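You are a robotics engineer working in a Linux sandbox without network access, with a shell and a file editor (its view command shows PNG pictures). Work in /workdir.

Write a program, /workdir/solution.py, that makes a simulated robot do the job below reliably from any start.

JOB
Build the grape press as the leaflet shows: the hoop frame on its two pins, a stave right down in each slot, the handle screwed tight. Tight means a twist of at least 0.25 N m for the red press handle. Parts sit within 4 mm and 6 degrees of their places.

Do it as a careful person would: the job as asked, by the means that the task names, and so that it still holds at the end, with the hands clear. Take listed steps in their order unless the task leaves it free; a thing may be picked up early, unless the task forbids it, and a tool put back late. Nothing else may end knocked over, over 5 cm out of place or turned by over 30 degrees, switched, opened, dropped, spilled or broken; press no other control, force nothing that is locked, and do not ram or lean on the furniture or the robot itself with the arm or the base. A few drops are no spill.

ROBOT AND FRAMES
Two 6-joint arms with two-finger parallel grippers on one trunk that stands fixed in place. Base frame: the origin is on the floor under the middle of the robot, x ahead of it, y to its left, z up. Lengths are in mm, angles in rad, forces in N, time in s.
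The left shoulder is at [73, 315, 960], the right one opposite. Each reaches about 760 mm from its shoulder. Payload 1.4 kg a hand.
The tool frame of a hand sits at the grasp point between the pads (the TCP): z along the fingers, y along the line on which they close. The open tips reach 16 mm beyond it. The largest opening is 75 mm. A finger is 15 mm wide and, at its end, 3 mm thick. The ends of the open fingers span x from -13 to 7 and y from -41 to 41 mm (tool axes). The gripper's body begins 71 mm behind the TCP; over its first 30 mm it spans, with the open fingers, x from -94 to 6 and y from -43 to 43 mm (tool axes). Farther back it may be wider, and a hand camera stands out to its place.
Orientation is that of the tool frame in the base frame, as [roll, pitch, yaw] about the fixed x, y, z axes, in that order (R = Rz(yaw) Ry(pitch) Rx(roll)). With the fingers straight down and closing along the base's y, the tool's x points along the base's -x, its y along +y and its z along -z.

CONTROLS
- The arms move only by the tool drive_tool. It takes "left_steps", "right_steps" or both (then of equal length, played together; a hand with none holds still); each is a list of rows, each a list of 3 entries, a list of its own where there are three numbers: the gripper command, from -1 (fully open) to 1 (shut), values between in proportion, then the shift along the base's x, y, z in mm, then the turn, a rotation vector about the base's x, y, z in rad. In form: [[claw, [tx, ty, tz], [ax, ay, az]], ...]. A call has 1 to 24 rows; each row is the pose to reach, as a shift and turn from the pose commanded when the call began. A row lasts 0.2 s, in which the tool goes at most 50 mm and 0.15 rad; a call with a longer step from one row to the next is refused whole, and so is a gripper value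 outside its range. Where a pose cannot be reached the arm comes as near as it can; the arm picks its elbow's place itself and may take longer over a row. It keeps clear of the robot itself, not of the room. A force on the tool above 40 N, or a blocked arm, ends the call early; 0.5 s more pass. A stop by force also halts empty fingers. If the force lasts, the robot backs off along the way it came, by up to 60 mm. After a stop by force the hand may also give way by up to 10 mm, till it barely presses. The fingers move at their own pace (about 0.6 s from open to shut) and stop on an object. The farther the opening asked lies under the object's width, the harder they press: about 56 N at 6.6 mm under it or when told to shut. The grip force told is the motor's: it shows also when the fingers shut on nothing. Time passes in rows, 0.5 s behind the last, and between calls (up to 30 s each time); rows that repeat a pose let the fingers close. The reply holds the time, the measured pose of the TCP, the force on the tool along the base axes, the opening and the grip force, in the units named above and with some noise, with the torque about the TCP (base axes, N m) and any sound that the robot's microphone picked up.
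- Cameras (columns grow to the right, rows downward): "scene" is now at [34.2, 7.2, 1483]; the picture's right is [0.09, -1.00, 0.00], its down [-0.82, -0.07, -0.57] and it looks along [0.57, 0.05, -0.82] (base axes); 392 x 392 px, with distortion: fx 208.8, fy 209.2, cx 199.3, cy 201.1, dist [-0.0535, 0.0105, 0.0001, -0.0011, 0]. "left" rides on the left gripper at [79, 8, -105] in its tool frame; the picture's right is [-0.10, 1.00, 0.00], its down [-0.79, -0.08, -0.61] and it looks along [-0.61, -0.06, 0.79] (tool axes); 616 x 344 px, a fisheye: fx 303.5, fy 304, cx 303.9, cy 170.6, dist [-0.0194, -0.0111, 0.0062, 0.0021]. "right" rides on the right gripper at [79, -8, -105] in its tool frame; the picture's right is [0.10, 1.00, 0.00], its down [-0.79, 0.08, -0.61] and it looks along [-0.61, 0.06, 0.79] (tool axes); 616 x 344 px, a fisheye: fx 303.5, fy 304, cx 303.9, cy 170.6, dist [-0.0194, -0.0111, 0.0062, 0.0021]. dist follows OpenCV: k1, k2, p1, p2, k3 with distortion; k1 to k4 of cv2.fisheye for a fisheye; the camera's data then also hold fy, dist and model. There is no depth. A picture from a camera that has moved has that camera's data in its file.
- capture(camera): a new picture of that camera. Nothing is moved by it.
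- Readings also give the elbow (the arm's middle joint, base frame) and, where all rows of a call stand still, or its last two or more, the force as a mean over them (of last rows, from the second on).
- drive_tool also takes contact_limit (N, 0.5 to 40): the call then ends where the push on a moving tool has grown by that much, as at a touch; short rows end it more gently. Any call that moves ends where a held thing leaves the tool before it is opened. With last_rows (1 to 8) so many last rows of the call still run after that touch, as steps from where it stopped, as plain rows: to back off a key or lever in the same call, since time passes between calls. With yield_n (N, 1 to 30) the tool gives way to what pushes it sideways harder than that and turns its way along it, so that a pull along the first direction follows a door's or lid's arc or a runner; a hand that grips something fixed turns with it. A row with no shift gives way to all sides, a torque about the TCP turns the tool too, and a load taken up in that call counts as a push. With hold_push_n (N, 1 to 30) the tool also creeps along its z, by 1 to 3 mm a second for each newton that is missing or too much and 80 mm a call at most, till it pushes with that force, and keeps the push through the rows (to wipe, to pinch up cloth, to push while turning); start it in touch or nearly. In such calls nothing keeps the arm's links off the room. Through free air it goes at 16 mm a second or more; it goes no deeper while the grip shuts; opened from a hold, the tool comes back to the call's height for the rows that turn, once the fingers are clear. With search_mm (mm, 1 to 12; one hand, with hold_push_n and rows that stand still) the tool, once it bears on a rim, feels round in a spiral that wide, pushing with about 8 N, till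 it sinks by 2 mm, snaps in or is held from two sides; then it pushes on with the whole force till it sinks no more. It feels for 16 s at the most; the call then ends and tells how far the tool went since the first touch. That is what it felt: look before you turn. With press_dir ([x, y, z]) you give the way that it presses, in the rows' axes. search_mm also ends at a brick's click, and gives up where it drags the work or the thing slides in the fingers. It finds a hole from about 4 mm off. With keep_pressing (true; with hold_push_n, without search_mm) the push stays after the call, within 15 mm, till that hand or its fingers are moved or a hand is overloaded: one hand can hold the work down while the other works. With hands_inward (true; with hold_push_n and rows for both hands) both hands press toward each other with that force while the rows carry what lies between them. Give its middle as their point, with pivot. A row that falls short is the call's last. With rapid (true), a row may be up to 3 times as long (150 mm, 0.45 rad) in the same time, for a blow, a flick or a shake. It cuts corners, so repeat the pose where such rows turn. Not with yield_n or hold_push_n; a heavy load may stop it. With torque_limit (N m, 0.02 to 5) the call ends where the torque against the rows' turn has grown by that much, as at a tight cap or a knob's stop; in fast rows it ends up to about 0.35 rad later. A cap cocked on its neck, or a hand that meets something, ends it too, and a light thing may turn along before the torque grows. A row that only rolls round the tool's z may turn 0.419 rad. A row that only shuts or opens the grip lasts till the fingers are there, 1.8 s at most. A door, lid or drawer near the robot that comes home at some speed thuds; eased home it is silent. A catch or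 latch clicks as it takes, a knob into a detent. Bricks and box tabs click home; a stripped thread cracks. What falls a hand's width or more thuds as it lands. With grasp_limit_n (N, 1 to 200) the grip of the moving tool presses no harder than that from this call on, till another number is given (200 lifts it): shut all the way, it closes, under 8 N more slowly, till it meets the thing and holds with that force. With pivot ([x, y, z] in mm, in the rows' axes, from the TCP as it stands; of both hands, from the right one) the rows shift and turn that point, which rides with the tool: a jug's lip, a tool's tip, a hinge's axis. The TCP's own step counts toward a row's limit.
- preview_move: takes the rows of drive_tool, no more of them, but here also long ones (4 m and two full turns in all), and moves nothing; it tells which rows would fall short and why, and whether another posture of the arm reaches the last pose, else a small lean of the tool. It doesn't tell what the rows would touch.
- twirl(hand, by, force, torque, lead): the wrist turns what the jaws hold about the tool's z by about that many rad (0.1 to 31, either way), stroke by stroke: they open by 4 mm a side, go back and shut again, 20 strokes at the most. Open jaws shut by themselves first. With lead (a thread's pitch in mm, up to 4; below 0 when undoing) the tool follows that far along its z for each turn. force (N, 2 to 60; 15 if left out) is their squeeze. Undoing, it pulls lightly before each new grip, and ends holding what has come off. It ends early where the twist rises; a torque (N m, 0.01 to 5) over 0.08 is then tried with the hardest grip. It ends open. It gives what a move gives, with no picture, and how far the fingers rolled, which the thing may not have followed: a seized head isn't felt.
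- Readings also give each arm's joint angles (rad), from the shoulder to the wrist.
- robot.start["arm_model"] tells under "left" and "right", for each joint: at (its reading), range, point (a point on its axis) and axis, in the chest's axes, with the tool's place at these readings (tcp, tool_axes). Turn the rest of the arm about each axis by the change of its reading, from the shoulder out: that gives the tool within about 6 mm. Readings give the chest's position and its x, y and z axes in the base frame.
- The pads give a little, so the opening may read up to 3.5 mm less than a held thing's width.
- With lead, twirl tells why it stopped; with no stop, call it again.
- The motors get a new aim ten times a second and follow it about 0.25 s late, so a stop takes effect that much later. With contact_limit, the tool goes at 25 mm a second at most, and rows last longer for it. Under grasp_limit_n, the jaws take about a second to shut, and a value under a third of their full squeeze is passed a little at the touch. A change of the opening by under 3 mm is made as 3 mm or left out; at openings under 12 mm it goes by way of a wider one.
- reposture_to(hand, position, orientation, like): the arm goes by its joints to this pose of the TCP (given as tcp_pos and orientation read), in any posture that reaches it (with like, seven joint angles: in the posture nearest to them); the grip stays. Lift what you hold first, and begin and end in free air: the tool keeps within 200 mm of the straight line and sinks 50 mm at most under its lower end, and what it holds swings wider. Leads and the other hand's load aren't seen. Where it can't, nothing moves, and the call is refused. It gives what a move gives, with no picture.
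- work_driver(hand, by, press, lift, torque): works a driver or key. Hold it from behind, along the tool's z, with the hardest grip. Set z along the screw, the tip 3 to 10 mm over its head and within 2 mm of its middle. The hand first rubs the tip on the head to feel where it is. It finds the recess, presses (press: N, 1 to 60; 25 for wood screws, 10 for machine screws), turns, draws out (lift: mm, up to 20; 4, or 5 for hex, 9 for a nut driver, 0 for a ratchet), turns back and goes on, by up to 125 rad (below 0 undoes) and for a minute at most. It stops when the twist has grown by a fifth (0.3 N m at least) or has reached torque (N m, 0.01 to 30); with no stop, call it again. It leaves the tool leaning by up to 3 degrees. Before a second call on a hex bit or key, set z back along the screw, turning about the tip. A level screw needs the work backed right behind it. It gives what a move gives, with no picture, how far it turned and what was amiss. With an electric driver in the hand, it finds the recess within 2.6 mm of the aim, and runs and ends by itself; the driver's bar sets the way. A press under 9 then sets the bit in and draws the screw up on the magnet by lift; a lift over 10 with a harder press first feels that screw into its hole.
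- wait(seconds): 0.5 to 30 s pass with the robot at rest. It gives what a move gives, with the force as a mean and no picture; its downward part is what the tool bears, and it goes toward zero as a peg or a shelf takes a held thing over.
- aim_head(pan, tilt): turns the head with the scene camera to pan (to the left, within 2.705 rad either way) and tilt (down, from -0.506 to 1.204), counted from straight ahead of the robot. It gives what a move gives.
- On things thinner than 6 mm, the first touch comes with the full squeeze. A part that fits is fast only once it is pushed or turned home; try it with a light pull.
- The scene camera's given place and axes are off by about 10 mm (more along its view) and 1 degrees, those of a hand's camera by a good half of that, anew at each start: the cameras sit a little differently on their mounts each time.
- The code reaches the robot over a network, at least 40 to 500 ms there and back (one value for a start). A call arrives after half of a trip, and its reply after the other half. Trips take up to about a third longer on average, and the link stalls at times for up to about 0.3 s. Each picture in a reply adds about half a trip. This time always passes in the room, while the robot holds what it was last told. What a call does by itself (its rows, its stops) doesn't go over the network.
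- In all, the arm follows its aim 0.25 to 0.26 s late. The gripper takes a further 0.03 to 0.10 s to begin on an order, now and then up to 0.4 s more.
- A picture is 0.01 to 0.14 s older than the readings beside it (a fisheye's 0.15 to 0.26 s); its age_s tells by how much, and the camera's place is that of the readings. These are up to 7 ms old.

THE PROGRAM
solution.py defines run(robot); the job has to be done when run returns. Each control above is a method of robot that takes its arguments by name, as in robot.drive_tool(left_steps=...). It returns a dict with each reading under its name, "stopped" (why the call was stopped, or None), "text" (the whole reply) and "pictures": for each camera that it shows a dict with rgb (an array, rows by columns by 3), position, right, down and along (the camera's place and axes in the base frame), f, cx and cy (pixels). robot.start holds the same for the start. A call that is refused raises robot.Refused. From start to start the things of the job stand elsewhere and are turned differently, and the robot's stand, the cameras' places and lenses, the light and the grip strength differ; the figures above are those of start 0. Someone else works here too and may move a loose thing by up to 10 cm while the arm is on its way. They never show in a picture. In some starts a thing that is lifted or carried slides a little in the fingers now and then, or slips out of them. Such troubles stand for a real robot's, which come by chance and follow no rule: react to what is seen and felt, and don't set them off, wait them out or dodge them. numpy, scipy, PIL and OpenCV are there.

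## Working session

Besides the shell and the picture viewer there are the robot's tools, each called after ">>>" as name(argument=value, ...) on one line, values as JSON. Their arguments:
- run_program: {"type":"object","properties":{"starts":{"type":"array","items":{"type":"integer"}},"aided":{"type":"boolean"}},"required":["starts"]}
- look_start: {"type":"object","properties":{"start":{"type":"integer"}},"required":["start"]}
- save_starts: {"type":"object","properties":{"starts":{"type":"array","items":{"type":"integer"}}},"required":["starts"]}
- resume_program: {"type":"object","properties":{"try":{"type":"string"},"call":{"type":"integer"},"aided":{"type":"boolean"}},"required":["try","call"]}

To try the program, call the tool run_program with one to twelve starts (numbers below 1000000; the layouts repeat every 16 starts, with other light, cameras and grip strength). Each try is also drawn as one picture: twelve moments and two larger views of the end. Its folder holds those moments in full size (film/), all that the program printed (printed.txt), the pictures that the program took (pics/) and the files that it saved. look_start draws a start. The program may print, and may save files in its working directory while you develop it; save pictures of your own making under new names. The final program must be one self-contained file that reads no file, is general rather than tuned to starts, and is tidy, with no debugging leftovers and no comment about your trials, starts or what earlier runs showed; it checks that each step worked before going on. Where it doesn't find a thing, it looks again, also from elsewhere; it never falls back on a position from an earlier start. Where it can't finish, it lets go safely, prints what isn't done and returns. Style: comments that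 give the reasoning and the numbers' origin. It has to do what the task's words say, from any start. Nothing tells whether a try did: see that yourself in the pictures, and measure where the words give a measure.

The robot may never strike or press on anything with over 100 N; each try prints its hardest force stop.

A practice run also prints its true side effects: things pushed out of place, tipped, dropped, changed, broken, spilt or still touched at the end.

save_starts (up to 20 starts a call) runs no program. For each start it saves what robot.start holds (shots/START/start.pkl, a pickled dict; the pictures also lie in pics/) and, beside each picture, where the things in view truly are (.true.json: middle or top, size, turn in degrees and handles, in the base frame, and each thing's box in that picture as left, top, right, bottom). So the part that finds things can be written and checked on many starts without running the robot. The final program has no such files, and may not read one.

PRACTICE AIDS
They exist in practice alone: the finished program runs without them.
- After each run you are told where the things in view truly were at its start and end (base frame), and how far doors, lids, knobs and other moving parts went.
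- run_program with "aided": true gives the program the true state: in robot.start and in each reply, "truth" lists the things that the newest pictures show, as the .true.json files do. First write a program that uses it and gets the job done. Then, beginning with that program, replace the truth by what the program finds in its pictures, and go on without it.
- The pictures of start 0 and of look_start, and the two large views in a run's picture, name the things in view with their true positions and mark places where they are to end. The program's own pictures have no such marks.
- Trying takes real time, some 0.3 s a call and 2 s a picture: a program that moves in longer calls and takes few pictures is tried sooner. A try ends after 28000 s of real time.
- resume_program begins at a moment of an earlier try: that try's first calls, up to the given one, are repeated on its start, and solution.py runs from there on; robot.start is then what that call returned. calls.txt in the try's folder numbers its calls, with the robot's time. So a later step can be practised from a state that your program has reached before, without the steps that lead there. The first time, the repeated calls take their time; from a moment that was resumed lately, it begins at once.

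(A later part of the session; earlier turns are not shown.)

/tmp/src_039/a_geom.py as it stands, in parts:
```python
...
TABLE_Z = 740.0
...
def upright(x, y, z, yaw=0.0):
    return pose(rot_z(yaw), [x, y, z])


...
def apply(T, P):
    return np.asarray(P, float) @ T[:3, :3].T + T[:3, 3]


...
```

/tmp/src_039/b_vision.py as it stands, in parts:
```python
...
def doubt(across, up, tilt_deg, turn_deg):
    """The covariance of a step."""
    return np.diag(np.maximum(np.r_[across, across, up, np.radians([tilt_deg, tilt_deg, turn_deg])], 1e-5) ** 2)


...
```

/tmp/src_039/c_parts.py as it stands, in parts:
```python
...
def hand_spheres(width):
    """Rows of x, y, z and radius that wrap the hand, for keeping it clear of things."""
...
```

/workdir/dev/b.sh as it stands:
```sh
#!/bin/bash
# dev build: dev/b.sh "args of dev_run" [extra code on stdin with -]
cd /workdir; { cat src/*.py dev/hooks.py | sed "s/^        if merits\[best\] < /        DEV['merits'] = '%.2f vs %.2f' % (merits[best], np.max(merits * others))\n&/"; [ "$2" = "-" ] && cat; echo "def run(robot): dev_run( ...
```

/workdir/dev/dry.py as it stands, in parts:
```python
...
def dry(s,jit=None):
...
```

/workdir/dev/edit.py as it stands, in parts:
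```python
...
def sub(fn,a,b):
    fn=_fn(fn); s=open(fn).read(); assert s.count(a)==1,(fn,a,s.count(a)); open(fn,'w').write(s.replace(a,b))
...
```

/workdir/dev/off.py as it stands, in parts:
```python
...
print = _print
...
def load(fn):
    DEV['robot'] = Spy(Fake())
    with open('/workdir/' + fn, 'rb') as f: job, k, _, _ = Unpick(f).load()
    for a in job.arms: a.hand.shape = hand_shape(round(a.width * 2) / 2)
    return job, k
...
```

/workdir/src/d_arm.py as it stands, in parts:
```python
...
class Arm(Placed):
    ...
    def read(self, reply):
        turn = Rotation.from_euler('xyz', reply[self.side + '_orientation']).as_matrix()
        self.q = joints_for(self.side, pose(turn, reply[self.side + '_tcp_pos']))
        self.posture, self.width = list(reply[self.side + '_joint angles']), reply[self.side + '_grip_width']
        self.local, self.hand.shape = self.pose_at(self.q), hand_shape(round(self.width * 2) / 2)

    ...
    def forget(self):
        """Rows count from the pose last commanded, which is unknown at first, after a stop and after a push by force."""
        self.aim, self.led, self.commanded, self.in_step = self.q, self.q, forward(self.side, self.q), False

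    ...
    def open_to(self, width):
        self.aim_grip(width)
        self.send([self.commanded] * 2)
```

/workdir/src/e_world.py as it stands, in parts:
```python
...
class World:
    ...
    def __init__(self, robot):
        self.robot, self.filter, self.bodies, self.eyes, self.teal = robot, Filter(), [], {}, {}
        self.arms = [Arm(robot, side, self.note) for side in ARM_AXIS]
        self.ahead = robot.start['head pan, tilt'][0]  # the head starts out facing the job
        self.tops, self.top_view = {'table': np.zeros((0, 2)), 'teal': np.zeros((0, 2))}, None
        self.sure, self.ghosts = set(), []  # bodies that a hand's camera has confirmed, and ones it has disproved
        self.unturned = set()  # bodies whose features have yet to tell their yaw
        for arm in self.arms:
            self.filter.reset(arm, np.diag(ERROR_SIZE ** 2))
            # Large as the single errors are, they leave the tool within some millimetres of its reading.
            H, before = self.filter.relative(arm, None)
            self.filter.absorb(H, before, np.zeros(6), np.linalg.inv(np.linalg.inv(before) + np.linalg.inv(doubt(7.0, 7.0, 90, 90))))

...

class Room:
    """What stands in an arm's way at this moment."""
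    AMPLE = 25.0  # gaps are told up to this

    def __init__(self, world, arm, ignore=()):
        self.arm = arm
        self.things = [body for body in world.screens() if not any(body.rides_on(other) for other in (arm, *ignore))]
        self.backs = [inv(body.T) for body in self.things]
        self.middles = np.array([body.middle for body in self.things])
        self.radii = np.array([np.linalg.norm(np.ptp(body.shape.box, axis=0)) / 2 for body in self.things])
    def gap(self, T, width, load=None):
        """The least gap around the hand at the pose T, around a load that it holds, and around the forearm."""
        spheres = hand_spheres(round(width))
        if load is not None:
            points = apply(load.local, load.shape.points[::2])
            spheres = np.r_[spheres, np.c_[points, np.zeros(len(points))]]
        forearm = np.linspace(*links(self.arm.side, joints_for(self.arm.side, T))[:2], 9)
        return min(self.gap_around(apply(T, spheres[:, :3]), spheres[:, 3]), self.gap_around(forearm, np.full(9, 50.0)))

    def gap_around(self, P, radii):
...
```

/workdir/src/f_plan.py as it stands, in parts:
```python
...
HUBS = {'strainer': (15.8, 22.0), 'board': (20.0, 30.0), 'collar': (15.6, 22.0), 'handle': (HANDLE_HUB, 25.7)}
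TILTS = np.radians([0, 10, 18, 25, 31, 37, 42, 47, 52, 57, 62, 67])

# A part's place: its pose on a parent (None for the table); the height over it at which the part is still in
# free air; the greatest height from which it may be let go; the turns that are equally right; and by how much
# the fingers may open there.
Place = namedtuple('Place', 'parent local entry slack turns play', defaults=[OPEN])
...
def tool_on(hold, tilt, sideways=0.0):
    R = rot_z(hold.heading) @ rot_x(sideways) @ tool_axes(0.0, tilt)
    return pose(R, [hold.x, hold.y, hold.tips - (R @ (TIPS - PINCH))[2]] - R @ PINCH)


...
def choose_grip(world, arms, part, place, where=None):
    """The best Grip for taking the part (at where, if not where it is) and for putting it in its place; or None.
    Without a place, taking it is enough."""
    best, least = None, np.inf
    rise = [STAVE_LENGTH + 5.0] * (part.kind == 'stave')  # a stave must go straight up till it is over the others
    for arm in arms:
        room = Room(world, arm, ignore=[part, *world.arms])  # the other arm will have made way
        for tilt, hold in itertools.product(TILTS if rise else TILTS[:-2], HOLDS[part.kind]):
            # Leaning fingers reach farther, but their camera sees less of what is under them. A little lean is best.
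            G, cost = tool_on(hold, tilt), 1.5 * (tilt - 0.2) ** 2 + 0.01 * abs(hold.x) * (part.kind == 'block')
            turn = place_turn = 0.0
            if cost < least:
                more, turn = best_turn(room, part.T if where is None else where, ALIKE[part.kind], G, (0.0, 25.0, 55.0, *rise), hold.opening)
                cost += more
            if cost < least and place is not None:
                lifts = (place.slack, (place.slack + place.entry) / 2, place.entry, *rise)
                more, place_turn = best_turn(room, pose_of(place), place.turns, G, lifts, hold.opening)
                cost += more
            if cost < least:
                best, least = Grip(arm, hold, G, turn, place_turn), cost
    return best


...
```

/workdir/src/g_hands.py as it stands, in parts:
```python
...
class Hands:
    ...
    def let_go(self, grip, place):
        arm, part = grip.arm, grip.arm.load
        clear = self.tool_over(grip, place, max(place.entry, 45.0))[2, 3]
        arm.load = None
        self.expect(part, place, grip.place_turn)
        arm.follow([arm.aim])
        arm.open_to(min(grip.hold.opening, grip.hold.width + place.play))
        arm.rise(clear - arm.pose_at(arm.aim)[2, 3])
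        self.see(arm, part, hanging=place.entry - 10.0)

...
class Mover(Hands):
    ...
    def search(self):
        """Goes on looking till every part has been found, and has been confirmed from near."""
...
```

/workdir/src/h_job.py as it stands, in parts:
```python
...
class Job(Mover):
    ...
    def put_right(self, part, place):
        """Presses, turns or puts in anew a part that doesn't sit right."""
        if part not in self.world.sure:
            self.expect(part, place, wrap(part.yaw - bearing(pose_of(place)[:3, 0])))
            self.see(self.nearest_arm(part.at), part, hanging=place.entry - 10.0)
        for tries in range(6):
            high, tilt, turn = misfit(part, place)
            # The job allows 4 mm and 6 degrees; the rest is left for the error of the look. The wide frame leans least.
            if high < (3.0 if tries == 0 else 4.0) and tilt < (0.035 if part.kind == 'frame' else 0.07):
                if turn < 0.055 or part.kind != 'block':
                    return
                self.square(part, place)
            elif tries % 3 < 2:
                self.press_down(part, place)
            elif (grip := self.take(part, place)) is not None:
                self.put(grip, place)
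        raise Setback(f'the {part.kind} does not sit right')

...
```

```bash
cd /workdir && tail -40 solution.py; cat dev/dry.py; cat dev/hooks.py
```

```text
def joints_for(side, T):
    """The joint angles for a tool pose. Beyond reach, the elbow comes out straight."""
    wrist = apply(T, WRIST) - ARM_AXIS[side]
    azimuth = bearing(wrist)
    M = rot_z(-azimuth) @ T[:3, :3] @ DOWN
    lean, yaw, roll = np.arctan2(M[0, 2], M[2, 2]), -np.arcsin(np.clip(M[1, 2], -1, 1)), np.arctan2(M[1, 0], M[1, 1])
    out = np.hypot(wrist[0], wrist[1]) + WRIST_LINK * np.sin(lean) - SHOULDER[0]
    up = wrist[2] + WRIST_LINK * np.cos(lean) - SHOULDER[2]
    bend = np.arccos(np.clip((out ** 2 + up ** 2 - UPPER_ARM ** 2 - FOREARM ** 2) / (2 * UPPER_ARM * FOREARM), -1, 1))
    shoulder = np.arctan2(out, up) - np.arctan2(FOREARM * np.sin(bend), UPPER_ARM + FOREARM * np.cos(bend))
    elbow = bend + FOREARM_BEND
    return np.array([azimuth, shoulder, elbow, lean + np.pi - shoulder - elbow, yaw, roll])


def leeway(q):
    """How far the nearest joint is from its limit."""
    return min(np.min(q - LOWEST), np.min(HIGHEST - q))


def slopes(function, x):
    """The steps of a pose per unit of each entry of x, as columns."""
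    T = function(x)
    return np.array([step_between(T, function(x + 1e-4 * e)) for e in np.eye(len(x))]).T / 1e-4
import re, pickle
def run(robot):
    out = []
    for side in ('right', 'left'):
        T0 = pose(Rotation.from_euler('xyz', robot.start[side + '_orientation']).as_matrix(), robot.start[side + '_tcp_pos'])
        s = np.sign(ARM_AXIS[side][1])
        for az, z, swing, tilt in itertools.product((-1.2, -0.8, -0.4, 0.0, 0.5, 1.0, 1.5), (757, 860, 980), (-0.9, 0, 0.9), (0.0, 0.45)):
            if side == 'left' and (swing or tilt): continue
            Ts = [pose(tool_axes(s * az + swing, tilt), ARM_AXIS[side] + r * toward(s * az) + z * UP) for r in np.arange(400, 120, -12)]
            rows = [[0.3, d[:3].tolist(), d[3:].tolist()] for d in (step_between(T0, T) for T in Ts)]
            try: t = robot.preview_move(**{side + '_steps': rows})['text']
            except robot.Refused as e: t = 'REFUSED %s' % e
            out.append((side, az, z, swing, tilt, Ts, t))
    pickle.dump(out, open('prev.pkl', 'wb'))
    print(out[0][-1][:500])
# dry run: perfect arms, no vision. python dev/dry.py layouts...
import sys; sys.path.insert(0,'/workdir/dev')
import off; from off import *
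G=off.__dict__
exec('KEY='+open('/workdir/dev/v.py').read().split('KEY=')[1])
LAY=pickle.load(open('/workdir/dev/lay.pkl','rb'))
def truth(s):
    tr={}
    for f in glob.glob(f'/workdir/shots/{s}/pics/*.true.json'):
        j=json.load(open(f)); j=j if isinstance(j,list) else j.get('things',j)
        for t in j: tr[(t['name'],tuple(np.round(t['centre'][:2])))]=t
    return truth_poses(list(tr.values()))
OUT=[]
def send(self,poses):
    self.commanded=poses[-1]; self.q=self.aim; self.local=self.pose_at(self.q)
    if leeway(self.q)<-0.02: OUT.append('LIMIT%s'%np.round(self.q,2))
    if self.load is None and not (self.claw==1 and self.width==4): self.width=(1-self.claw)*37.5
    self.hand.shape=hand_shape(round(self.width*2)/2)
Arm.send=send; Arm.resync=lambda s:None; Arm.settle=off._settle; Arm.follow=off._follow; G['choose_touch']=off._touch; Arm.slide=off._slide
def open_to(self,w):
    self.aim_grip(w); self.width=w or (4 if abs(self.width-19)<.1 else G.get('LAST').hold.width)
Arm.open_to=open_to
def cg(*a,**k):
    g=off._choose(*a,**k); G['LAST']=g or G.get('LAST'); return g
G['choose_grip']=cg
World.look=lambda s,arm,*x,**k:(s.sure.update(s.bodies),list(s.bodies))
def drive(self,steps,**o):
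    self.aim=self.q=self.solve(shifted(self.T,np.array(o['press_dir'])*4*len(steps))); self.local=self.pose_at(self.q)
Arm.drive=drive; Job.crank_angle=off._ca
def wrapm(cls,name,fmt):
    f=getattr(cls,name)
    def g(self,*a,**k):
        r=f(self,*a,**k); t=fmt(self,r,*a)
        if t: OUT.append(t)
        return r
    setattr(cls,name,g)
tl=lambda T:np.degrees(np.arccos(-T[2,2]))
wrapm(Hands,'take',lambda s,g,p,pl:g and '%s%s%.0f/%.2f%s'%(p.kind[:2],g.arm.side[0].upper(),tl(g.G),leeway(g.arm.q),'>T' if pl.parent is None else ''))
wrapm(Hands,'enter',lambda s,r,g,pl,d:'(%.2f)'%leeway(g.arm.q))
wrapm(Hands,'touch',lambda s,r,p,*a:r and '[%s %s t%.0f roll%.0f lw%.2f %s]'%(p.kind,r[0].side[0].upper(),tl(r[0].T),np.degrees(r[0].q[5]),leeway(r[0].q),np.round(r[1][:2])))
Hands.post_watcher=off._pw
def wf(s,w,arm):
    if not w: return 'NOW'
    d=arm.load.at-apply(w.T,CAMERA); return 'w%.0f/%.1f'%(np.linalg.norm(d),abs(toward(bearing(d))@arm.T[:3,1]))
wrapm(Hands,'post_watcher',wf)
_lo=Hands.lift_off
RNG=[None]
def lo(self,arm,part,gone,td):
    _lo(self,arm,part,gone,td)
    if RNG[0] is not None:
        r=RNG[0]; part.place(spun(shifted(part.T,np.r_[r.uniform(-14,14,2),0]),r.uniform(-.2,.2)))
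Hands.lift_off=lo
def dry(s,jit=None):
    class R: start=pickle.load(open(f'/workdir/shots/{s}/start.pkl','rb')); Refused=KeyError
    job=Job(R); w=job.world; P=truth(s)
    rack=[Body(k,SHAPES[k],T) for k,T in P if k=='rack'][0]; w.put(rack,rack.T,None,np.eye(6))
    for k,T in P:
        if k not in('rack','stave'): w.put(Body(k,SHAPES[k],T),T,None,np.eye(6))
    for T in POCKETS: w.put(Body('stave',SHAPES['stave'],T),rack.T@T,rack,np.eye(6))
    b=w.one('base'); job.back=b.at@toward(w.ahead)+20
    if s in LAY and s!=9:
        job.top=np.concatenate([hull(LAY[s]['table'])]+[x.footprint() for x in w.standing()]); T=[T for k,T in LAY[s]['bodies'] if k=='handle'][0]
    else:
        F=upright(*b.at[:2],0,np.radians(-45) if s==9 else 0); job.top=apply(F,np.c_[rectangle(300,620,85),np.zeros(4)])[:,:2]
        h=Body('handle',SHAPES['handle'],upright(0,0,740)); sp=job.free_places(h)[:,:2]; sp=sp[np.argmin(np.linalg.norm(sp-apply(F,[-120,-400,0])[:2],axis=1))]; T=upright(*sp,740,s)
    w.put(Body('handle',SHAPES['handle'],T),T,None,np.eye(6))
    if jit: jit(job)
    for a in job.arms:
        a.aim=a.q=joints_for(a.side,pose(DOWN,a.axis+[150,0,1050])); a.local=a.pose_at(a.q); a.forget()
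    for a in job.arms: job.park(a)
    t=time.time(); OUT.clear()
    for name,step,args in job.steps()[1:]:
        try:
            if name in('running the handle down','tightening'):
                arm,a,ti=job.engage(); job.disengage(arm,ti); OUT.append('crank%s%.0f'%(arm.side[0].upper(),np.degrees(ti)))
            else: step(*args)
            if name=='base': OUT.append('L%.0f R%.0f |'%tuple(a.distance(b.at) for a in job.arms))
        except Setback as e:
            OUT.append('!!%s: %s!!'%(name,e)); break
    print(s,'%.0fs'%(time.time()-t),' '.join(OUT).replace(' (','('),flush=True)
    return job
if __name__=='__main__':
    for s in sys.argv[1:]:
        RNG[0]=np.random.default_rng(int(s)) if int(s)>15 else None; dry(int(s)%16)


# ================= development hooks (not part of the final program) =================
import pickle, time, os, sys, traceback, io
np.set_printoptions(precision=1, suppress=True, linewidth=200)
DEV = dict(fits=[], n=0, robot=None, calls=0, truth=None, clock=0.0, log=open('log.txt', 'w'))
def say(*a):
    print('%6.1f c%d' % (DEV['clock'], DEV['calls']), *a, file=DEV['log'], flush=True)
_print = print
def print(*a, **k):
    if 'file' not in k: say('PRINT', *a)
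    _print(*a, **k)
class Spy:
    def __init__(s, robot): s.r = robot; s.start = robot.start; s.Refused = robot.Refused
    def __getattr__(s, name):
        f = getattr(s.r, name)
        def g(**k):
            r = f(**k); DEV['calls'] += 1; DEV['clock'] = r.get('clock', DEV['clock']); DEV['reply'] = r if 'left_force' in r else DEV.get('reply')
            if r.get('truth'): DEV['truth'] = r['truth']
            DEV['fresh'] = r.get('truth')
            if name == 'capture':
                pic = dict(r['pictures'][k['camera']]); DEV['pic'] = pic
            if 'out of reach' in r.get('text', ''): say('SHORT', [l for l in r['text'].split('\n') if 'out of reach' in l])
            if r.get('stopped') or 'sound' in r or 'heard' in r.get('text', ''): say('REPLY', name, str(r.get('stopped'))[:60], [(r[s + '_tcp_pos'], r[s + '_force']) for s in ('left', 'right') if s + '_steps' in k], {k: v for k, v in r.items() if 'sound' in k or 'heard' in k}, [l for l in r['text'].split('\n') if 'heard' in l or 'sound' in l])
            return r
        return g
def dev_draw(view, bodies, screens, s=2):
    im = cv2.resize(view.rgb[:, :, ::-1], None, fx=s, fy=s, interpolation=cv2.INTER_CUBIC); im = (255 * (im / 255.) ** .75).astype(np.uint8)
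    for b in bodies:
        P, _ = visible_edges(view, b, screens)
        for u in view.project(apply(b.T, P)): cv2.circle(im, (int(((u[0] + .5) * s - .5) * 16), int(((u[1] + .5) * s - .5) * 16)), 14, (0, 255, 0) if b.match > 0.45 else (255, 0, 255), -1, cv2.LINE_AA, 4)
    return np.ascontiguousarray(im[::-1, ::-1]) if view.fisheye else im
class Pick(pickle.Pickler):
    def persistent_id(s, o):
        if isinstance(o, Spy): return 'robot'
        if isinstance(o, Shape):
            return next(('shape ' + k for k, v in SHAPES.items() if v is o), 'hand')
        if isinstance(o, type) and globals().get(o.__name__) is o and o.__module__ == World.__module__: return 'class ' + o.__name__
        if isinstance(o, np.ndarray) and o.size > 100000: return 'none'
class Unpick(pickle.Unpickler):
    def persistent_load(s, k):
        if k == 'robot': return DEV['robot']
        if k == 'hand': return hand_shape(OPEN)
        if k == 'none': return None
        return SHAPES[k[6:]] if k.startswith('shape') else globals()[k[6:]]
def dump(o, fn):
    with open(fn, 'wb') as f: Pick(f).dump(o)
def dev_true(b, s, a):
    tr = DEV.get('fresh') or []; B = [t for t in tr if 'base' in t['name']]; S = [t for t in tr if 'oak stave' in t['name'] and np.linalg.norm(np.array(t['centre']) - s.middle) < 30]
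    if not (B and S): return []
    yaw = np.radians(B[0][[k for k in B[0] if 'turn' in k or 'yaw' in k][0]]); c = np.array(B[0]['centre']) + 11.0 * toward(yaw + np.pi / 2); c[2] = 740
    return ['TRUE mid', rot_z(-a - yaw) @ (np.array(S[0]['centre']) - c) - [68, 0, 176], 'tilt', S[0].get('tilt'), 'yaw %.0f' % wrap(S[0][[k for k in S[0] if 'turn' in k or 'yaw' in k][0]] - np.degrees(yaw + a) - 90, 180)]
_look, _measure, _settle, _slide, _choose, _open = World.look, World.measure, Arm.settle, Arm.slide, choose_grip, Arm.open_to
def look(self, arm, *singles, **k):
    DEV['n'] += 1; DEV['m'] = []
    view, seen = _look(self, arm, *singles, **k)
    os.makedirs('ov', exist_ok=True)
    cv2.imwrite('ov/%03d.jpg' % DEV['n'], dev_draw(view, self.bodies, self.screens()))
    say('look', DEV['n'], arm.side if arm else 'scene', ' '.join(DEV['m']))
    if singles and singles[0].kind == 'stave' and singles[0].parent in self.arms and self.all('base'):
        b, s = self.one('base'), singles[0]; p = apply(inv(b.T), s.at); a = np.round(bearing(p) / (np.pi / 6)) * np.pi / 6
        if np.hypot(*p[:2]) < 100:
            say('  foot r/t/z', rot_z(-a) @ p - [68, 0, 118], 'mid', rot_z(-a) @ apply(inv(b.T), s.middle) - [68, 0, 176], 'yaw %.1f' % np.degrees(wrap(s.yaw - b.yaw - a - np.pi / 2, np.pi)), *dev_true(b, s, a))
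    return view, seen
_try = World.try_fit
def try_fit(self, view, group):
    r = _try(self, view, group); DEV['fits'].append((r[0], sum(x.seen for x in group), [(x.seen, x.match) for x in group])); return r
World.try_fit = try_fit
def measure(self, view, group, *a, **k):
    DEV['fits'] = []; b = group[0]; T0 = inv(view.T) @ b.T; ok = _measure(self, view, group, *a, **k); s = step_between(view.T @ T0, b.T)
    f = DEV['fits']; wide = int(len(f) > 1 and f[1][0] > max(f[0][0], .4) + .06)
    DEV.setdefault('m', []).append('%s%s:%s%.2f/%d(%.1f,%.1f)' % ('' if ok else '!', b.kind[:4].replace('hand', b.kind[:5]), '%.2f>>' % f[0][0] if wide else '', f[wide][0], f[wide][1], np.linalg.norm(s[:3]), np.degrees(np.linalg.norm(s[3:]))))
    return ok
def settle(self, T, *a, **k):
    c = DEV['calls']; _settle(self, T, *a, **k); s = step_between(self.T, T)
    say('  settle', self.side, DEV['calls'] - c, 'at', self.at, 'miss', s[:3], s[3:] * 1e3, 'lag', (self.aim - self.q) * 1e3)
def slide(self, by, *a, **k):
    r = _slide(self, by, *a, **k); say('  slide', np.array(by), 'short', r, 'F', DEV['reply'][self.side + '_force'], 'lag', (self.aim - self.q) * 1e3); return r
def open_to(self, w):
    _open(self, w); say('  grip', w, '->', self.width, 'at', self.at)
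def choose_grip(world, arms, part, place, *a, **k):
    t = time.process_time(); g = _choose(world, arms, part, place, *a, **k)
    if g and not a and not k: say('grip', part.kind, g.arm.side, 'hold', np.array(g.hold), 'tilt %.0f' % np.degrees(np.arccos(-g.G[2, 2])), 'turns %.0f %.0f' % (np.degrees(g.turn), np.degrees(g.place_turn)), '%.1fs' % (time.process_time() - t))
    return g
World.look, World.measure, Arm.settle, Arm.slide, Arm.open_to = look, measure, settle, slide, open_to
_wg = Arm.wiggle
def wiggle(self, p):
    c = DEV['calls']; r = _wg(self, p)
    if DEV['calls'] > c: say('  WIGGLE', DEV['calls'] - c, r)
    return r
Arm.wiggle = wiggle
_misfit = misfit
def misfit(part, place):
    r = _misfit(part, place); say('MISFIT', part.kind, 'high %.1f tilt %.1f turn %.1f' % (r[0], np.degrees(r[1]), np.degrees(r[2])), 'xy', (part.local - place.local)[:2, 3]); return r
_follow = Arm.follow
def follow(self, path, wrench=NO_WRENCH, hold=1):
    _follow(self, path, wrench, hold)
    if np.abs(np.asarray(wrench).reshape(-1, 6)[-1, :3]).max() > 3.1: say('  push', np.asarray(wrench).reshape(-1, 6)[-1, :3], 'at', self.at, 'short', self.shortfall(), 'F', DEV['reply'][self.side + '_force'])
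Arm.follow = follow
_touch = choose_touch
def choose_touch(*a, **k):
    r = _touch(*a, **k); say('touch', r and (r[0].side, r[1][:3, 3], 'tilt %.0f' % np.degrees(np.arccos(-r[1][2, 2])), r[2])); return r
_locate = World.locate
def locate(self, view, body, middle, radius):
    p = body.at.copy(); r = _locate(self, view, body, middle, radius); say('  locate', body.kind, r, p[:2], '->', body.at[:2], 'yaw %.0f' % np.degrees(body.yaw)); return r
World.locate = locate
_orient = World.orient
def orient(self, view, body):
    y, t = body.yaw, time.process_time(); M = []; global ramp
    r = _orient(self, view, body); say('  orient', body.kind, r, '%.0f -> %.0f' % (np.degrees(y), np.degrees(body.yaw)), DEV.get('merits'), '%.1fs' % (time.process_time() - t)); return r
World.orient = orient
_drive = Arm.drive
def drive(self, steps, **o):
    _drive(self, steps, **o)
    if o: say('  HP', len(steps), self.at, 'tilt %.0f' % np.degrees(np.arccos(-self.T[2, 2])), 'w', self.width, DEV['reply'][self.side + '_force'])
Arm.drive = drive
_ca = Job.crank_angle
def crank_angle(self, arm):
    a = _ca(self, arm); s = apply(arm.T, CRANK) - self.base.at
    if DEV.get('ca') != DEV['calls']: DEV['ca'] = DEV['calls']; say('  crank %.0f lag %.0f r %.0f z %.1f' % (np.degrees(a), np.degrees(wrap(a - bearing(apply(arm.pose_at(arm.aim), CRANK) - self.base.at))), np.hypot(*s[:2]), s[2] - HANDLE_ARM_Z), DEV['reply'][arm.side + '_force'])
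    return a
Job.crank_angle = crank_angle
_pw = Hands.post_watcher
def post_watcher(self, arm):
    w = _pw(self, arm); d = w and arm.load.at - apply(w.T, CAMERA)
    say('  watcher', w and 'far %.0f across %.2f elev %.0f' % (np.linalg.norm(d), abs(toward(bearing(d)) @ arm.T[:3, 1]), np.degrees(np.arcsin(-unit(d)[2])))); return w
Hands.post_watcher = post_watcher
def dev_start(robot, resume=None):
    DEV['robot'] = Spy(robot)
    if resume is None: return Job(DEV['robot']), 0
    with open(resume, 'rb') as f: job, k, DEV['calls'], DEV['n'] = Unpick(f).load()
    job.world.note(robot.start)
    for a in job.arms: a.in_step = False
    if not hasattr(job.world, 'unturned'): job.world.unturned = set(); job.__dict__.pop('base', None)
    if not hasattr(job.world, 'sure'): job.world.sure, job.world.ghosts, job.grip = set(job.world.bodies), [], None; k += (k > 7) + (k > 19)
    return job, k
def dev_run(robot, resume=None, last=99, skip=(), then=None):
    job, first = dev_start(robot, resume)
    try:
        for k, (name, step, arguments) in enumerate(job.steps()):
            if first <= k <= last and k not in skip:
                dump((job, k, DEV['calls'], DEV['n']), 'ck%02d.pkl' % k); say('=====', k, name)
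                if not job.attempt(name, step, arguments): job.withdraw(); raise RuntimeError('gave up ' + name)
        if last >= first: dump((job, min(last, k) + 1, DEV['calls'], DEV['n']), 'ck%02d.pkl' % (min(last, k) + 1)); say('===== end')
        if then: then(job)
        elif last > 30: job.withdraw(); print('The press is built.')
    except Exception:
        say(traceback.format_exc()); _print(traceback.format_exc()[-200:]); dump((job, k, DEV['calls'], DEV['n']), 'fail.pkl'); say('===== FAIL')
        for c in ('left', 'right', 'scene'): robot.capture(camera=c)
```

```bash
cd /workdir && cat > /tmp/p3.py <<'E'
import sys,re; sys.path.insert(0,'/workdir/dev')
import off; from off import *
out=pickle.load(open('/workdir/runs/044_start9/prev.pkl','rb'))
S=hand_spheres(26)
def gap(P,p=(174,438,849,52,983)):
    X,Y,Z,R,H=p; P=P*[1,1,1]; P[:,1]=np.abs(P[:,1])
    d=P-[X,Y,Z]; box=np.where(d.max(1)<0,d.max(1),np.linalg.norm(np.maximum(d,0),axis=1))
    c=np.c_[np.hypot(P[:,0]-60,P[:,1]-300)-R,P[:,2]-H]; cyl=np.where(c.max(1)<0,c.max(1),np.linalg.norm(np.maximum(c,0),axis=1))
    return np.min(np.minimum(box,cyl)-S[:,3])
for side,az,z,sw,ti,Ts,t in out:
    m=re.search(r'\(row (\d+): ([^;]*)',t)
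    if az==-1.2:
        if m and 'body' in m[2]:
            k=int(m[1])-1; P=apply(Ts[k],S[:,:3]); i=np.argmin(P[:,0]-S[:,3])
            print(side,z,sw,ti,'tcp',Ts[k][:3,3].round(),'gap %.0f'%gap(P),'rear',P[i].round(),S[i,3])
        else: print(side,z,sw,ti,m and (m[1],m[2][:40]))
E
python /tmp/p3.py; grep -n "SHORT\|PRINT\|grip block" runs/041_start121/log.txt | cut -c1-330 | head -12
```

```text
right 757 -0.9 0.0 tcp [188.  28. 757.] gap -5 rear [103.  10. 872.] 23.0
right 757 -0.9 0.45 tcp [205.  73. 757.] gap -49 rear [ 81.  43. 823.] 23.0
right 757 0 0.0 tcp [205.  73. 757.] gap -14 rear [166.  -4. 872.] 23.0
right 757 0 0.45 tcp [205.  73. 757.] gap -46 rear [151. -43. 823.] 23.0
right 757 0.9 0.0 tcp [205.  73. 757.] gap -31 rear [124. 125. 867.] 8.0
right 757 0.9 0.45 tcp [205.  73. 757.] gap -15 rear [148.  95. 857.] 8.0
right 860 -0.9 0.0 tcp [179.   6. 860.] gap -5 rear [ 94. -12. 975.] 23.0
right 860 -0.9 0.45 tcp [179.   6. 860.] gap -1 rear [ 55. -24. 926.] 23.0
right 860 0 0.0 tcp [205.  73. 860.] gap 13 rear [166.  -4. 975.] 23.0
right 860 0 0.45 tcp [205.  73. 860.] gap 14 rear [151. -43. 926.] 23.0
right 860 0.9 0.0 tcp [205.  73. 860.] gap 11 rear [124. 125. 970.] 8.0
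right 860 0.9 0.45 tcp [205.  73. 860.] gap 11 rear [148.  95. 960.] 8.0
right 980 -0.9 0.0 None
right 980 -0.9 0.45 None
right 980 0 0.0 ('1', 'joint 4 at its end (1 is at the shoulder')
right 980 0 0.45 None
right 980 0.9 0.0 None
right 980 0.9 0.45 None
left 757 0 0.0 tcp [205. -73. 757.] gap -14 rear [166.   4. 872.] 23.0
left 860 0 0.0 tcp [201. -62. 860.] gap 9 rear [162.  16. 975.] 23.0
left 980 0 0.0 ('1', 'joint 4 at its end (1 is at the shoulder')
68: 143.0 c59 grip block right hold [ 0.  0.  0.  5. 34. 48.] tilt 10 turns 0 180 0.0s
74: 157.5 c65 SHORT ["right hand out of reach, approached as far as the arm can: row 3 (row 3: the arm would meet the robot's body; short by 4.0 mm and 0.0 rad)"]
75: 157.5 c65 PRINT block 1: right hand out of reach, approached as far as the arm can: row 3 (row 3: the arm would meet the robot's body; short by 4.0 mm and 0.0 rad)
78: 169.0 c70 grip block right hold [ 0.  0.  0.  5. 34. 48.] tilt 10 turns 0 180 0.0s
84: 187.1 c77 SHORT ["right hand out of reach, approached as far as the arm can: row 3 (row 3: the arm would meet the robot's body; short by 5.0 mm and 0.0 rad)"]
85: 187.1 c77 PRINT block 1: right hand out of reach, approached as far as the arm can: row 3 (row 3: the arm would meet the robot's body; short by 5.0 mm and 0.0 rad)
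88: 198.6 c82 grip block right hold [ 0.  0.  0.  5. 34. 48.] tilt 10 turns 0 180 0.0s
94: 216.7 c89 SHORT ["right hand out of reach, approached as far as the arm can: row 3 (row 3: the arm would meet the robot's body; short by 4.0 mm and 0.0 rad)"]
95: 216.7 c89 PRINT block 1: right hand out of reach, approached as far as the arm can: row 3 (row 3: the arm would meet the robot's body; short by 4.0 mm and 0.0 rad)
98: 228.1 c94 grip block right hold [ 0.  0.  0.  5. 34. 48.] tilt 10 turns 0 180 0.0s
104: 250.2 c103 SHORT ["right hand out of reach, approached as far as the arm can: row 3 (row 3: the arm would meet the robot's body; short by 4.0 mm and 0.0 rad)"]
105: 250.2 c103 PRINT block 1: right hand out of reach, approached as far as the arm can: row 3 (row 3: the arm would meet the robot's body; short by 4.0 mm and 0.0 rad)
```

```bash
cd /workdir && cp -r src /tmp/src_044 && cat dev/edit.py && python - <<'E'
exec(open('/workdir/dev/edit.py').read())
sub('e','''class Room:
''','''def off_trunk(P):
    """How far points lie from the robot's own plinth and the arms' posts. The sizes are from preview_move, with 10 mm added."""
    x, y, z = P[:, 0], np.abs(P[:, 1]), P[:, 2]
    return np.minimum(np.max([x - 184.0, y - 448.0, z - 859.0], 0), np.maximum(np.hypot(x - 60.0, y - 300.0) - 62.0, z - 993.0))


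class Room:
''')
sub('e','''        return min(self.gap_around(apply(T, spheres[:, :3]), spheres[:, 3]), self.gap_around(forearm, np.full(9, 50.0)))
''','''        P, radii = apply(T, spheres[:, :3]), spheres[:, 3]
        return min(self.gap_around(P, radii), np.min(off_trunk(P) - radii), self.gap_around(forearm, np.full(9, 50.0)))
''')
sub('f','''        for tilt, hold in itertools.product(TILTS if rise else TILTS[:-2], HOLDS[part.kind]):
            # Leaning fingers reach farther, but their camera sees less of what is under them. A little lean is best.
            G, cost = tool_on(hold, tilt), 1.5 * (tilt - 0.2) ** 2 + 0.01 * abs(hold.x) * (part.kind == 'block')
''','''        for tilt, hold in itertools.product(TILTS if rise else (*TILTS[:-2], *-TILTS[1:3]), HOLDS[part.kind]):
            G, cost = tool_on(hold, tilt), 1.5 * (tilt - world.lean) ** 2 + 0.01 * abs(hold.x) * (part.kind == 'block')
''')
sub('f','''TILTS = np.radians([0, 10, 18, 25, 31, 37, 42, 47, 52, 57, 62, 67])
''','''TILTS = np.radians([0, 10, 18, 25, 31, 37, 42, 47, 52, 57, 62, 67])
# Leaning fingers reach farther, but their camera sees less of what is under them. A little lean is best; after
# two setbacks in a row others are preferred, so that a grip that fails isn't repeated for ever.
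LEANS = (0.2, 0.2, -0.2, 0.5, 0.0, 0.35)
''')
sub('e','''        self.unturned = set()  # bodies whose features have yet to tell their yaw
''','''        self.unturned = set()  # bodies whose features have yet to tell their yaw
        self.lean = LEANS[0]  # the tilt of the fingers that is preferred
''')
sub('h','''        for tries in range(6):
            try:
                if tries and self.top''','''        for tries, lean in enumerate(LEANS):
            self.world.lean = lean
            try:
                if tries and self.top''')
E
(python dev/dry.py 9 25 41 1 2 3 4 5 6 > /tmp/d1.txt 2>&1 &  python dev/dry.py 0 7 8 10 11 12 13 14 15 > /tmp/d2.txt 2>&1; wait); grep -h "^9 \|^25 \|^41 " /tmp/d1.txt; cat /tmp/d1.txt /tmp/d2.txt | awk '{n=0;w=0;t=0; for(i=1;i<=NF;i++){if($i~/!!|LIMIT|Error/)n++; if($i~/NOW/)w++; if($i~/>T/)t++}; print $1,$2,"bad",n,"nowatch",w,"relays",t,$NF}'
```

```text
import os; os.chdir('/workdir')
def _fn(fn): return fn if '/' in fn else 'src/'+[f for f in os.listdir('src') if f.startswith(fn)][0]
def sub(fn,a,b):
    fn=_fn(fn); s=open(fn).read(); assert s.count(a)==1,(fn,a,s.count(a)); open(fn,'w').write(s.replace(a,b))
def block(fn,start,end,new):
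    fn=_fn(fn); s=open(fn).read(); assert s.count(start)==1,(start,s.count(start)); i=s.index(start); j=s.index(end,i+1) if end else len(s); open(fn,'w').write(s[:i]+new+s[j:])
9 2s L802 R376 | stR18/0.85(0.69) boR25/0.62(0.81) blR10/0.65(0.19) blR0/0.77(0.27) blR10/0.53(0.41) frR52/1.03(0.85) stR42/0.42 w450/0.7(0.81) !!stave 1: the stave is not to be seen where it should be!!
9 2s L802 R376 | stR18/0.85(0.69) boR25/0.62(0.81) blR10/0.65(0.19) blR0/0.77(0.27) blR10/0.53(0.41) frR52/1.03(0.85) stR42/0.42 w450/0.7(0.81) !!stave 1: the stave is not to be seen where it should be!!
9 2s L802 R376 | stR18/0.85(0.69) boR25/0.62(0.81) blR10/0.65(0.19) blR0/0.77(0.27) blR10/0.53(0.41) frR52/1.03(0.85) stR42/0.42 w450/0.7(0.81) !!stave 1: the stave is not to be seen where it should be!!
9 2s bad 2 nowatch 0 relays 0 be!!
9 2s bad 2 nowatch 0 relays 0 be!!
9 2s bad 2 nowatch 0 relays 0 be!!
1 9s bad 2 nowatch 0 relays 2 be!!
2 4s bad 2 nowatch 0 relays 1 be!!
3 5s bad 2 nowatch 0 relays 1 be!!
4 3s bad 2 nowatch 0 relays 0 be!!
5 4s bad 2 nowatch 0 relays 2 be!!
6 4s bad 2 nowatch 0 relays 1 be!!
0 5s bad 2 nowatch 0 relays 2 be!!
7 3s bad 2 nowatch 0 relays 0 be!!
8 4s bad 2 nowatch 0 relays 1 be!!
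10 4s bad 2 nowatch 0 relays 1 be!!
11 9s bad 2 nowatch 0 relays 1 be!!
12 4s bad 2 nowatch 0 relays 1 be!!
13 4s bad 2 nowatch 0 relays 1 be!!
14 2s bad 2 nowatch 0 relays 0 be!!
15 3s bad 2 nowatch 0 relays 1 be!!
```

```bash
cd /workdir && sed -i 's/^World.look=lambda s,arm,\*x,\*\*k:(s.sure.update(s.bodies),list(s.bodies))/World.look=lambda s,arm,*x,**k:((s.sure.update(s.bodies),[setattr(b,"match",1.0) for b in x]),list(s.bodies))/' dev/dry.py && cat > dev/dr.sh <<'E'
#!/bin/bash
# dev/dr.sh N... : dry runs on two cores, summary only; details in /tmp/d1.txt /tmp/d2.txt
cd /workdir; A=(); B=(); i=0; for s in "$@"; do if ((i++ % 2)); then A+=($s); else B+=($s); fi; done
python dev/dry.py "${A[@]}" > /tmp/d1.txt 2>&1 & python dev/dry.py "${B[@]}" > /tmp/d2.txt 2>&1; wait
cat /tmp/d1.txt /tmp/d2.txt | sort -n | awk '{n=0;w=0;t=0; for(i=1;i<=NF;i++){if($i~/!!|LIMIT|Error/)n++; if($i~/NOW/)w++; if($i~/>T/)t++}; printf "%s:%s b%d nw%d r%d %s | ", $1,$2,n,w,t,$NF}'; echo
E
chmod +x dev/dr.sh; dev/dr.sh $(seq 0 15); grep -h "^9 " /tmp/d?.txt
```

```text
0:8s b0 nw0 r2 crankL40 | 1:14s b0 nw0 r2 crankL40 | 2:7s b0 nw0 r1 crankL40 | 3:8s b0 nw0 r1 crankL40 | 4:6s b0 nw0 r0 crankL40 | 5:8s b0 nw0 r2 crankR40 | 6:7s b0 nw0 r1 crankL40 | 7:6s b0 nw0 r0 crankL40 | 8:8s b0 nw0 r1 crankL40 | 9:6s b0 nw0 r0 crankR40 | 10:8s b0 nw0 r1 crankL40 | 11:13s b0 nw0 r1 crankR40 | 12:7s b0 nw0 r1 crankR40 | 13:7s b0 nw0 r1 crankL40 | 14:6s b0 nw0 r0 crankL40 | 15:6s b0 nw0 r1 crankL40 | 
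9 6s L802 R376 | stR18/0.85(0.69) boR25/0.62(0.81) blR10/0.65(0.19) blR0/0.77(0.27) blR10/0.53(0.41) frR52/1.03(0.85) stR42/0.42 w450/0.7(0.81) stR37/0.56 w520/1.0(1.02) stR42/0.52 w450/1.0(0.91) stR37/0.84 w450/1.0(0.38) stR57/0.51 w450/0.9(0.80) stR37/1.03 w390/0.3(0.48) stR31/0.71 w390/0.6(0.74) stR25/0.75(0.74) stR25/0.67(0.71) stR52/0.57 w390/0.9(0.65) stR25/0.57(0.75) stR25/0.72(0.56) coR10/0.92(0.49) haR10/0.91(0.38) crankR40 crankR40
```

```bash
cd /workdir && python - <<'E'
exec(open('/workdir/dev/edit.py').read())
sub('g','''        arm.load = None
        self.world.forget(part)
        arm.open_to(self.grip.hold.opening)
''','''        arm.load = None
        self.world.put(part, upright(x, y, TABLE_Z, part.yaw), None, doubt(3.0, 0.0, 0.0, 5.0))
        arm.open_to(self.grip.hold.opening)
''')
E
dev/dr.sh $(seq 16 47); dev/b.sh ""; grep -n "PRINT\|=====" runs/041_start127/log.txt | cut -c1-140 | tail -16
```

```text
0:8s b0 nw0 r2 crankL40 | 0:8s b0 nw0 r2 crankL40 | 1:17s b0 nw0 r4 crankL40 | 1:17s b2 nw0 r0 place!! | 2:6s b0 nw0 r1 crankL40 | 2:6s b0 nw0 r1 crankL40 | 3:8s b0 nw0 r1 crankL40 | 3:8s b0 nw0 r1 crankL40 | 4:6s b0 nw0 r0 crankL40 | 4:6s b0 nw0 r0 crankL40 | 5:8s b0 nw0 r2 crankR40 | 5:8s b0 nw0 r2 crankR40 | 6:7s b0 nw0 r1 crankL40 | 6:7s b0 nw0 r1 crankL40 | 7:5s b0 nw0 r0 crankL40 | 7:6s b0 nw0 r0 crankL40 | 8:8s b0 nw0 r1 crankL40 | 8:8s b0 nw0 r1 crankL40 | 9:5s b0 nw0 r0 crankR40 | 9:6s b0 nw0 r0 crankR40 | 10:7s b0 nw0 r1 crankL40 | 10:8s b0 nw0 r1 crankL40 | 11:12s b0 nw0 r1 crankR40 | 11:12s b0 nw0 r1 crankR40 | 12:7s b0 nw0 r1 crankR40 | 12:7s b0 nw0 r1 crankR40 | 13:8s b0 nw0 r1 crankL40 | 13:9s b0 nw0 r1 crankL40 | 14:5s b0 nw0 r0 crankL40 | 14:6s b0 nw0 r0 crankL40 | 15:7s b0 nw0 r1 crankL40 | 15:7s b0 nw0 r1 crankL40 | 
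337: 781.9 c364 ===== 14 stave 6
357: 832.4 c387 ===== 15 stave 7
386: 891.0 c417 ===== 16 stave 8
406: 930.7 c438 ===== 17 stave 9
437: 988.7 c467 ===== 18 stave 10
457:1035.1 c489 ===== 19 stave 11
492:1112.2 c525 ===== 20 stave 12
516:1171.0 c553 ===== 21 blocks in line
520:1171.0 c554 PRINT blocks in line: the block is askew and out of reach
528:1191.4 c563 ===== 22 collar
547:1241.2 c587 ===== 23 handle
564:1299.7 c615 ===== 24 running the handle down
627:1419.0 c680 ===== 25 tightening
651:1447.1 c697 PRINT tightening: the handle did not stand up to the push
676:1489.4 c719 ===== end
677:1498.7 c722 PRINT The press is built.
```

```bash
cd /workdir && grep -h "^1 " /tmp/d?.txt; sed -n '516,527p;620,676p' runs/041_start127/log.txt | cut -c1-170
```

```text
1 17s [base L t9 roll89 lw0.41 [-48.  14.]] [base L t9 roll-78 lw0.68 [-47.  16.]] L545 R651 | [strainer R t57 roll101 lw0.08 [-32. -38.]] stR52/0.32(0.37) boR52/0.36(0.33) [block R t37 roll3 lw0.59 [-24. -71.]] [block R t25 roll4 lw0.59 [-21. -45.]] !!block 1: no grip gets a block to its place!!
1 17s [base L t9 roll89 lw0.41 [-48.  14.]] [base L t9 roll-69 lw0.73 [-49.  10.]] L525 R648 | [strainer R t57 roll101 lw0.08 [-32. -38.]] [strainer R t42 roll-0 lw0.26 [-73. -17.]] stR37/0.25>T(1.08) stR52/0.83(0.41) boR52/0.36(0.37) blL31/0.38(0.22) blR18/0.50>T(0.44) blL31/0.79(0.54) [block R t37 roll3 lw0.59 [-60. -45.]] blR18/0.22>T(0.44) blL42/1.09(0.40) frL52/0.23>T(0.97) frR57/0.87(0.36) stL62/0.71 w390/0.9(0.59) stL47/1.20 w390/1.0(0.52) stL47/0.91 w390/1.0(0.61) stL47/1.13 w390/0.8(0.52) stL62/0.57 w450/0.4(0.58) stL25/0.83(1.02) stL37/0.33 w390/0.9(0.71) stL52/0.72 w390/0.8(0.42) stL31/0.95 w390/1.0(0.67) stL25/0.86(0.65) stL31/0.96 w390/0.6(0.66) stL52/0.73 w390/0.7(0.40) stL25/0.84(1.02) stL37/0.33 w390/0.8(0.71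) coR52/0.97(0.41) haR52/0.66(0.22) crankL40 crankL40
1171.0 c553 ===== 21 blocks in line
1171.0 c554 look 138 left hand:0.96/100(0.0,0.0) base:0.72/1702(0.1,0.0) rack:0.99/70(0.1,0.0) handl:0.94/143(0.1,0.0) coll:0.93/89(0.2,0.2) bloc:0.46>>0.52/44(4.3,7.8)
1171.0 c554 MISFIT block high -4.3 tilt 0.5 turn 6.7 xy [ 0.7 -0.5]
1171.0 c554 touch None
1171.0 c554 PRINT blocks in line: the block is askew and out of reach
1182.5 c558 look 139 scene rack:0.93/381(0.5,0.1) base:0.68/2452(0.2,0.1) handl:0.81/150(0.4,0.0) coll:0.81/91(0.1,0.0)
1182.5 c559 look 140 left hand:0.97/100(0.0,0.0) rack:1.00/231(1.0,0.1) !bloc:0.00/0(0.0,0.0)
1191.4 c561   settle left 2 at [388.8 112.9 962.4] miss [1.5 1.1 2.3] [-5.5 -4.5  0.8] lag [ 5.9 -2.9 -4.   0.4 -5.4 -4.3]
1191.4 c562 look 141 left hand:0.94/100(0.0,0.0) base:0.75/1654(0.7,0.1) coll:0.90/88(0.4,0.0) bloc:0.85/40(0.8,7.0)
1191.4 c562 MISFIT block high 0.8 tilt 0.4 turn 0.3 xy [ 0.1 -0.2]
1191.4 c563 look 142 left hand:0.94/100(0.0,0.0) base:0.74/1543(0.1,0.0) coll:0.91/88(0.1,0.1) bloc:0.90/145(1.0,0.9)
1191.4 c563 MISFIT block high 0.9 tilt 0.8 turn 0.5 xy [-0.4  0. ]
1409.2 c674 look 158 left base:0.70/745(1.4,0.1) handl:0.64/147(0.8,3.2)
1412.0 c675   crank -135 lag 22 r 33 z 173.0 [3.3, -5.0, 1.2]
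1413.7 c676   crank 178 lag 21 r 22 z 185.8 [0.1, -2.0, 4.0]
1415.5 c677   crank 158 lag 46 r 23 z 184.1 [-6.8, -4.2, 4.6]
1419.0 c679   slide [ 0.  0. 45.] short [-1.   0.1 -0.1] F [0.0, 0.3, -0.5] lag [-0.1 -2.1  2.2  1.5 -1.6  2.2]
1419.0 c680   orient handle True 138 -> -154 0.36 vs 0.00 0.4s
1419.0 c680 look 159 left base:0.63/838(1.0,0.1) handl:0.74/147(0.5,0.5)
1419.0 c680 ===== 25 tightening
1422.9 c681   settle left 1 at [434.3 114.3 964. ] miss [-0.3 -0.4  1. ] [ 0.1 -0.6  3.7] lag [-2.2 -1.4 -2.4  2.9  3.8  4.3]
1425.5 c683   slide [ -0.  -0. -45.] short [ 2.8 -3.5  3. ] F [-1.8, 0.4, -0.3] lag [ -4.   -1.2  -1.8 -16.1  -3.1  -4. ]
1429.6 c685   crank 50 lag 3 r 40 z 163.4 [-1.0, 3.6, -1.2]
1431.0 c686   push [ 3.  -5.2  0. ] at [478.9 106.6 919.5] short [ 0.9  1.6 -1.3] F [-0.9, 5.4, -0.1]
1431.0 c686   crank 49 lag -1 r 40 z 163.3 [-0.9, 5.4, -0.1]
1432.3 c687   push [ 3.9 -7.   0. ] at [479.1 105.8 920. ] short [ 1.   2.1 -1.8] F [-2.1, 6.6, -0.3]
1432.3 c687   crank 48 lag -1 r 40 z 163.8 [-2.1, 6.6, -0.3]
1433.7 c688   push [ 4.7 -8.8  0. ] at [480.  104.2 919.5] short [ 0.6  3.3 -1.2] F [-5.0, 7.9, -0.5]
1433.7 c688   crank 45 lag -3 r 39 z 163.3 [-5.0, 7.9, -0.5]
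1435.0 c689   push [ 4.7 -9.9  0. ] at [481.4 101.4 919.7] short [ 0.6  4.8 -1.4] F [-5.7, 9.0, 0.6]
1435.0 c689   crank 41 lag -4 r 38 z 163.5 [-5.7, 9.0, 0.6]
1436.3 c690   push [  4.3 -11.2   0. ] at [483.4  96.6 920.4] short [ 0.7  7.2 -2.2] F [-5.8, 11.7, -0.6]
1436.3 c690   crank 33 lag -8 r 37 z 164.2 [-5.8, 11.7, -0.6]
1437.7 c691   push [  2.8 -11.7   0. ] at [483.   95.7 920.5] short [ 4.5  3.6 -2.2] F [-6.0, 11.7, 1.1]
1437.7 c691   crank 33 lag -1 r 36 z 164.2 [-6.0, 11.7, 1.1]
1439.0 c692   push [  2.6 -11.7   0. ] at [484.6  92.4 920.7] short [ 3.3  6.4 -2.5] F [-3.7, 10.4, -1.0]
1439.0 c692   crank 27 lag -6 r 36 z 164.5 [-3.7, 10.4, -1.0]
1442.7 c694   slide [ 0.  0. 45.] short [-1.3  0.2 -0.3] F [0.5, -0.2, 0.2] lag [-0.2 -5.   7.9 -3.5 -1.   0.8]
1442.7 c695   orient handle False 7 -> 7 0.23 vs 0.09 0.2s
1442.7 c695 look 160 left 
1447.1 c696   settle left 1 at [ 389.6  111.6 1030.5] miss [-0.8  0.9 -3.9] [4.7 9.8 3. ] lag [ 1.3  3.1  9.6 -1.8  0.   1.8]
1447.1 c697   orient handle True 7 -> 14 0.49 vs 0.00 0.2s
1447.1 c697 look 161 left hand:0.96/100(0.0,0.0) base:0.66/1391(2.4,0.2) handl:0.87/148(1.9,0.4)
1447.1 c697 PRINT tightening: the handle did not stand up to the push
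1456.3 c701 look 162 scene rack:0.94/381(0.3,0.0) base:0.66/2528(0.2,0.1)
1464.6 c703   settle left 2 at [442.7 117.2 962.2] miss [-0.1 -0.1  3. ] [-3.  -4.8  1.4] lag [-0.1 -6.1 -2.2  2.4  0.6  1.7]
1467.3 c705   slide [ -0.  -0. -45.] short [ 2.  -1.4  2.7] F [-0.7, 1.2, -0.1] lag [ 0.9 -2.8 -1.7 -8.6 -5.8 -2.4]
1471.4 c707   crank 34 lag 0 r 42 z 164.5 [0.3, 3.3, -0.4]
1472.8 c708   push [ 1.5 -5.8  0. ] at [487.2  98.5 921.2] short [ 0.3  1.4 -3. ] F [-1.9, 7.3, 0.5]
1472.8 c708   crank 33 lag -1 r 41 z 165.0 [-1.9, 7.3, 0.5]
1474.1 c709   push [ 1.8 -7.8  0. ] at [486.9  97.5 920.9] short [ 1.1  1.5 -2.7] F [-2.5, 8.1, 1.2]
1474.1 c709   crank 32 lag -1 r 40 z 164.7 [-2.5, 8.1, 1.2]
1475.5 c710   push [ 2.  -9.8  0. ] at [487.2  96.7 921. ] short [ 1.2  1.7 -2.7] F [-4.4, 11.0, 2.2]
1475.5 c710   crank 31 lag -1 r 40 z 164.8 [-4.4, 11.0, 2.2]
1476.8 c711   push [  2.  -10.8   0. ] at [487.5  95.4 921.2] short [ 1.4  2.3 -2.9] F [-3.6, 9.3, -1.9]
1476.8 c711   crank 29 lag -2 r 40 z 164.9 [-3.6, 9.3, -1.9]
1478.2 c712   push [  1.8 -11.9   0. ] at [488.7  91.8 921.9] short [ 0.8  4.7 -3.7] F [-4.7, 13.0, 1.2]
1478.2 c712   crank 23 lag -5 r 39 z 165.7 [-4.7, 13.0, 1.2]
1479.5 c713   push [  0.7 -12.    0. ] at [488.4  91.3 921.8] short [ 2.8  1.6 -3.6] F [-4.1, 13.6, 0.3]
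1479.5 c713   crank 23 lag -0 r 39 z 165.6 [-4.1, 13.6, 0.3]
1480.9 c714   push [  0.6 -12.    0. ] at [488.   91.4 922.1] short [ 3.4  1.1 -3.9] F [-2.1, 13.2, 0.2]
1480.9 c714   crank 23 lag 0 r 38 z 165.9 [-2.1, 13.2, 0.2]
1484.6 c716   slide [ 0.  0. 45.] short [-0.4  0.8 -0.2] F [1.4, -0.8, -0.4] lag [ 1.1 -4.5  8.  -6.1  1.1  2.6]
1484.6 c717   orient handle False 3 -> 3 0.21 vs 0.12 0.2s
1484.6 c717 look 163 left base:0.72/537(0.9,0.1)
1489.4 c718   settle left 1 at [ 388.2  112.1 1027.7] miss [ 0.8  0.5 -1.1] [-1.6  0.5 -0.2] lag [ 3.1  1.2  2.4 -4.7 -2.4 -2.9]
1489.4 c719   orient handle True 3 -> 13 0.47 vs 0.00 0.2s
1489.4 c719 look 164 left hand:0.97/100(0.0,0.0) base:0.64/1427(1.7,0.1) handl:0.91/148(1.8,0.4)
1489.4 c719 ===== end
```

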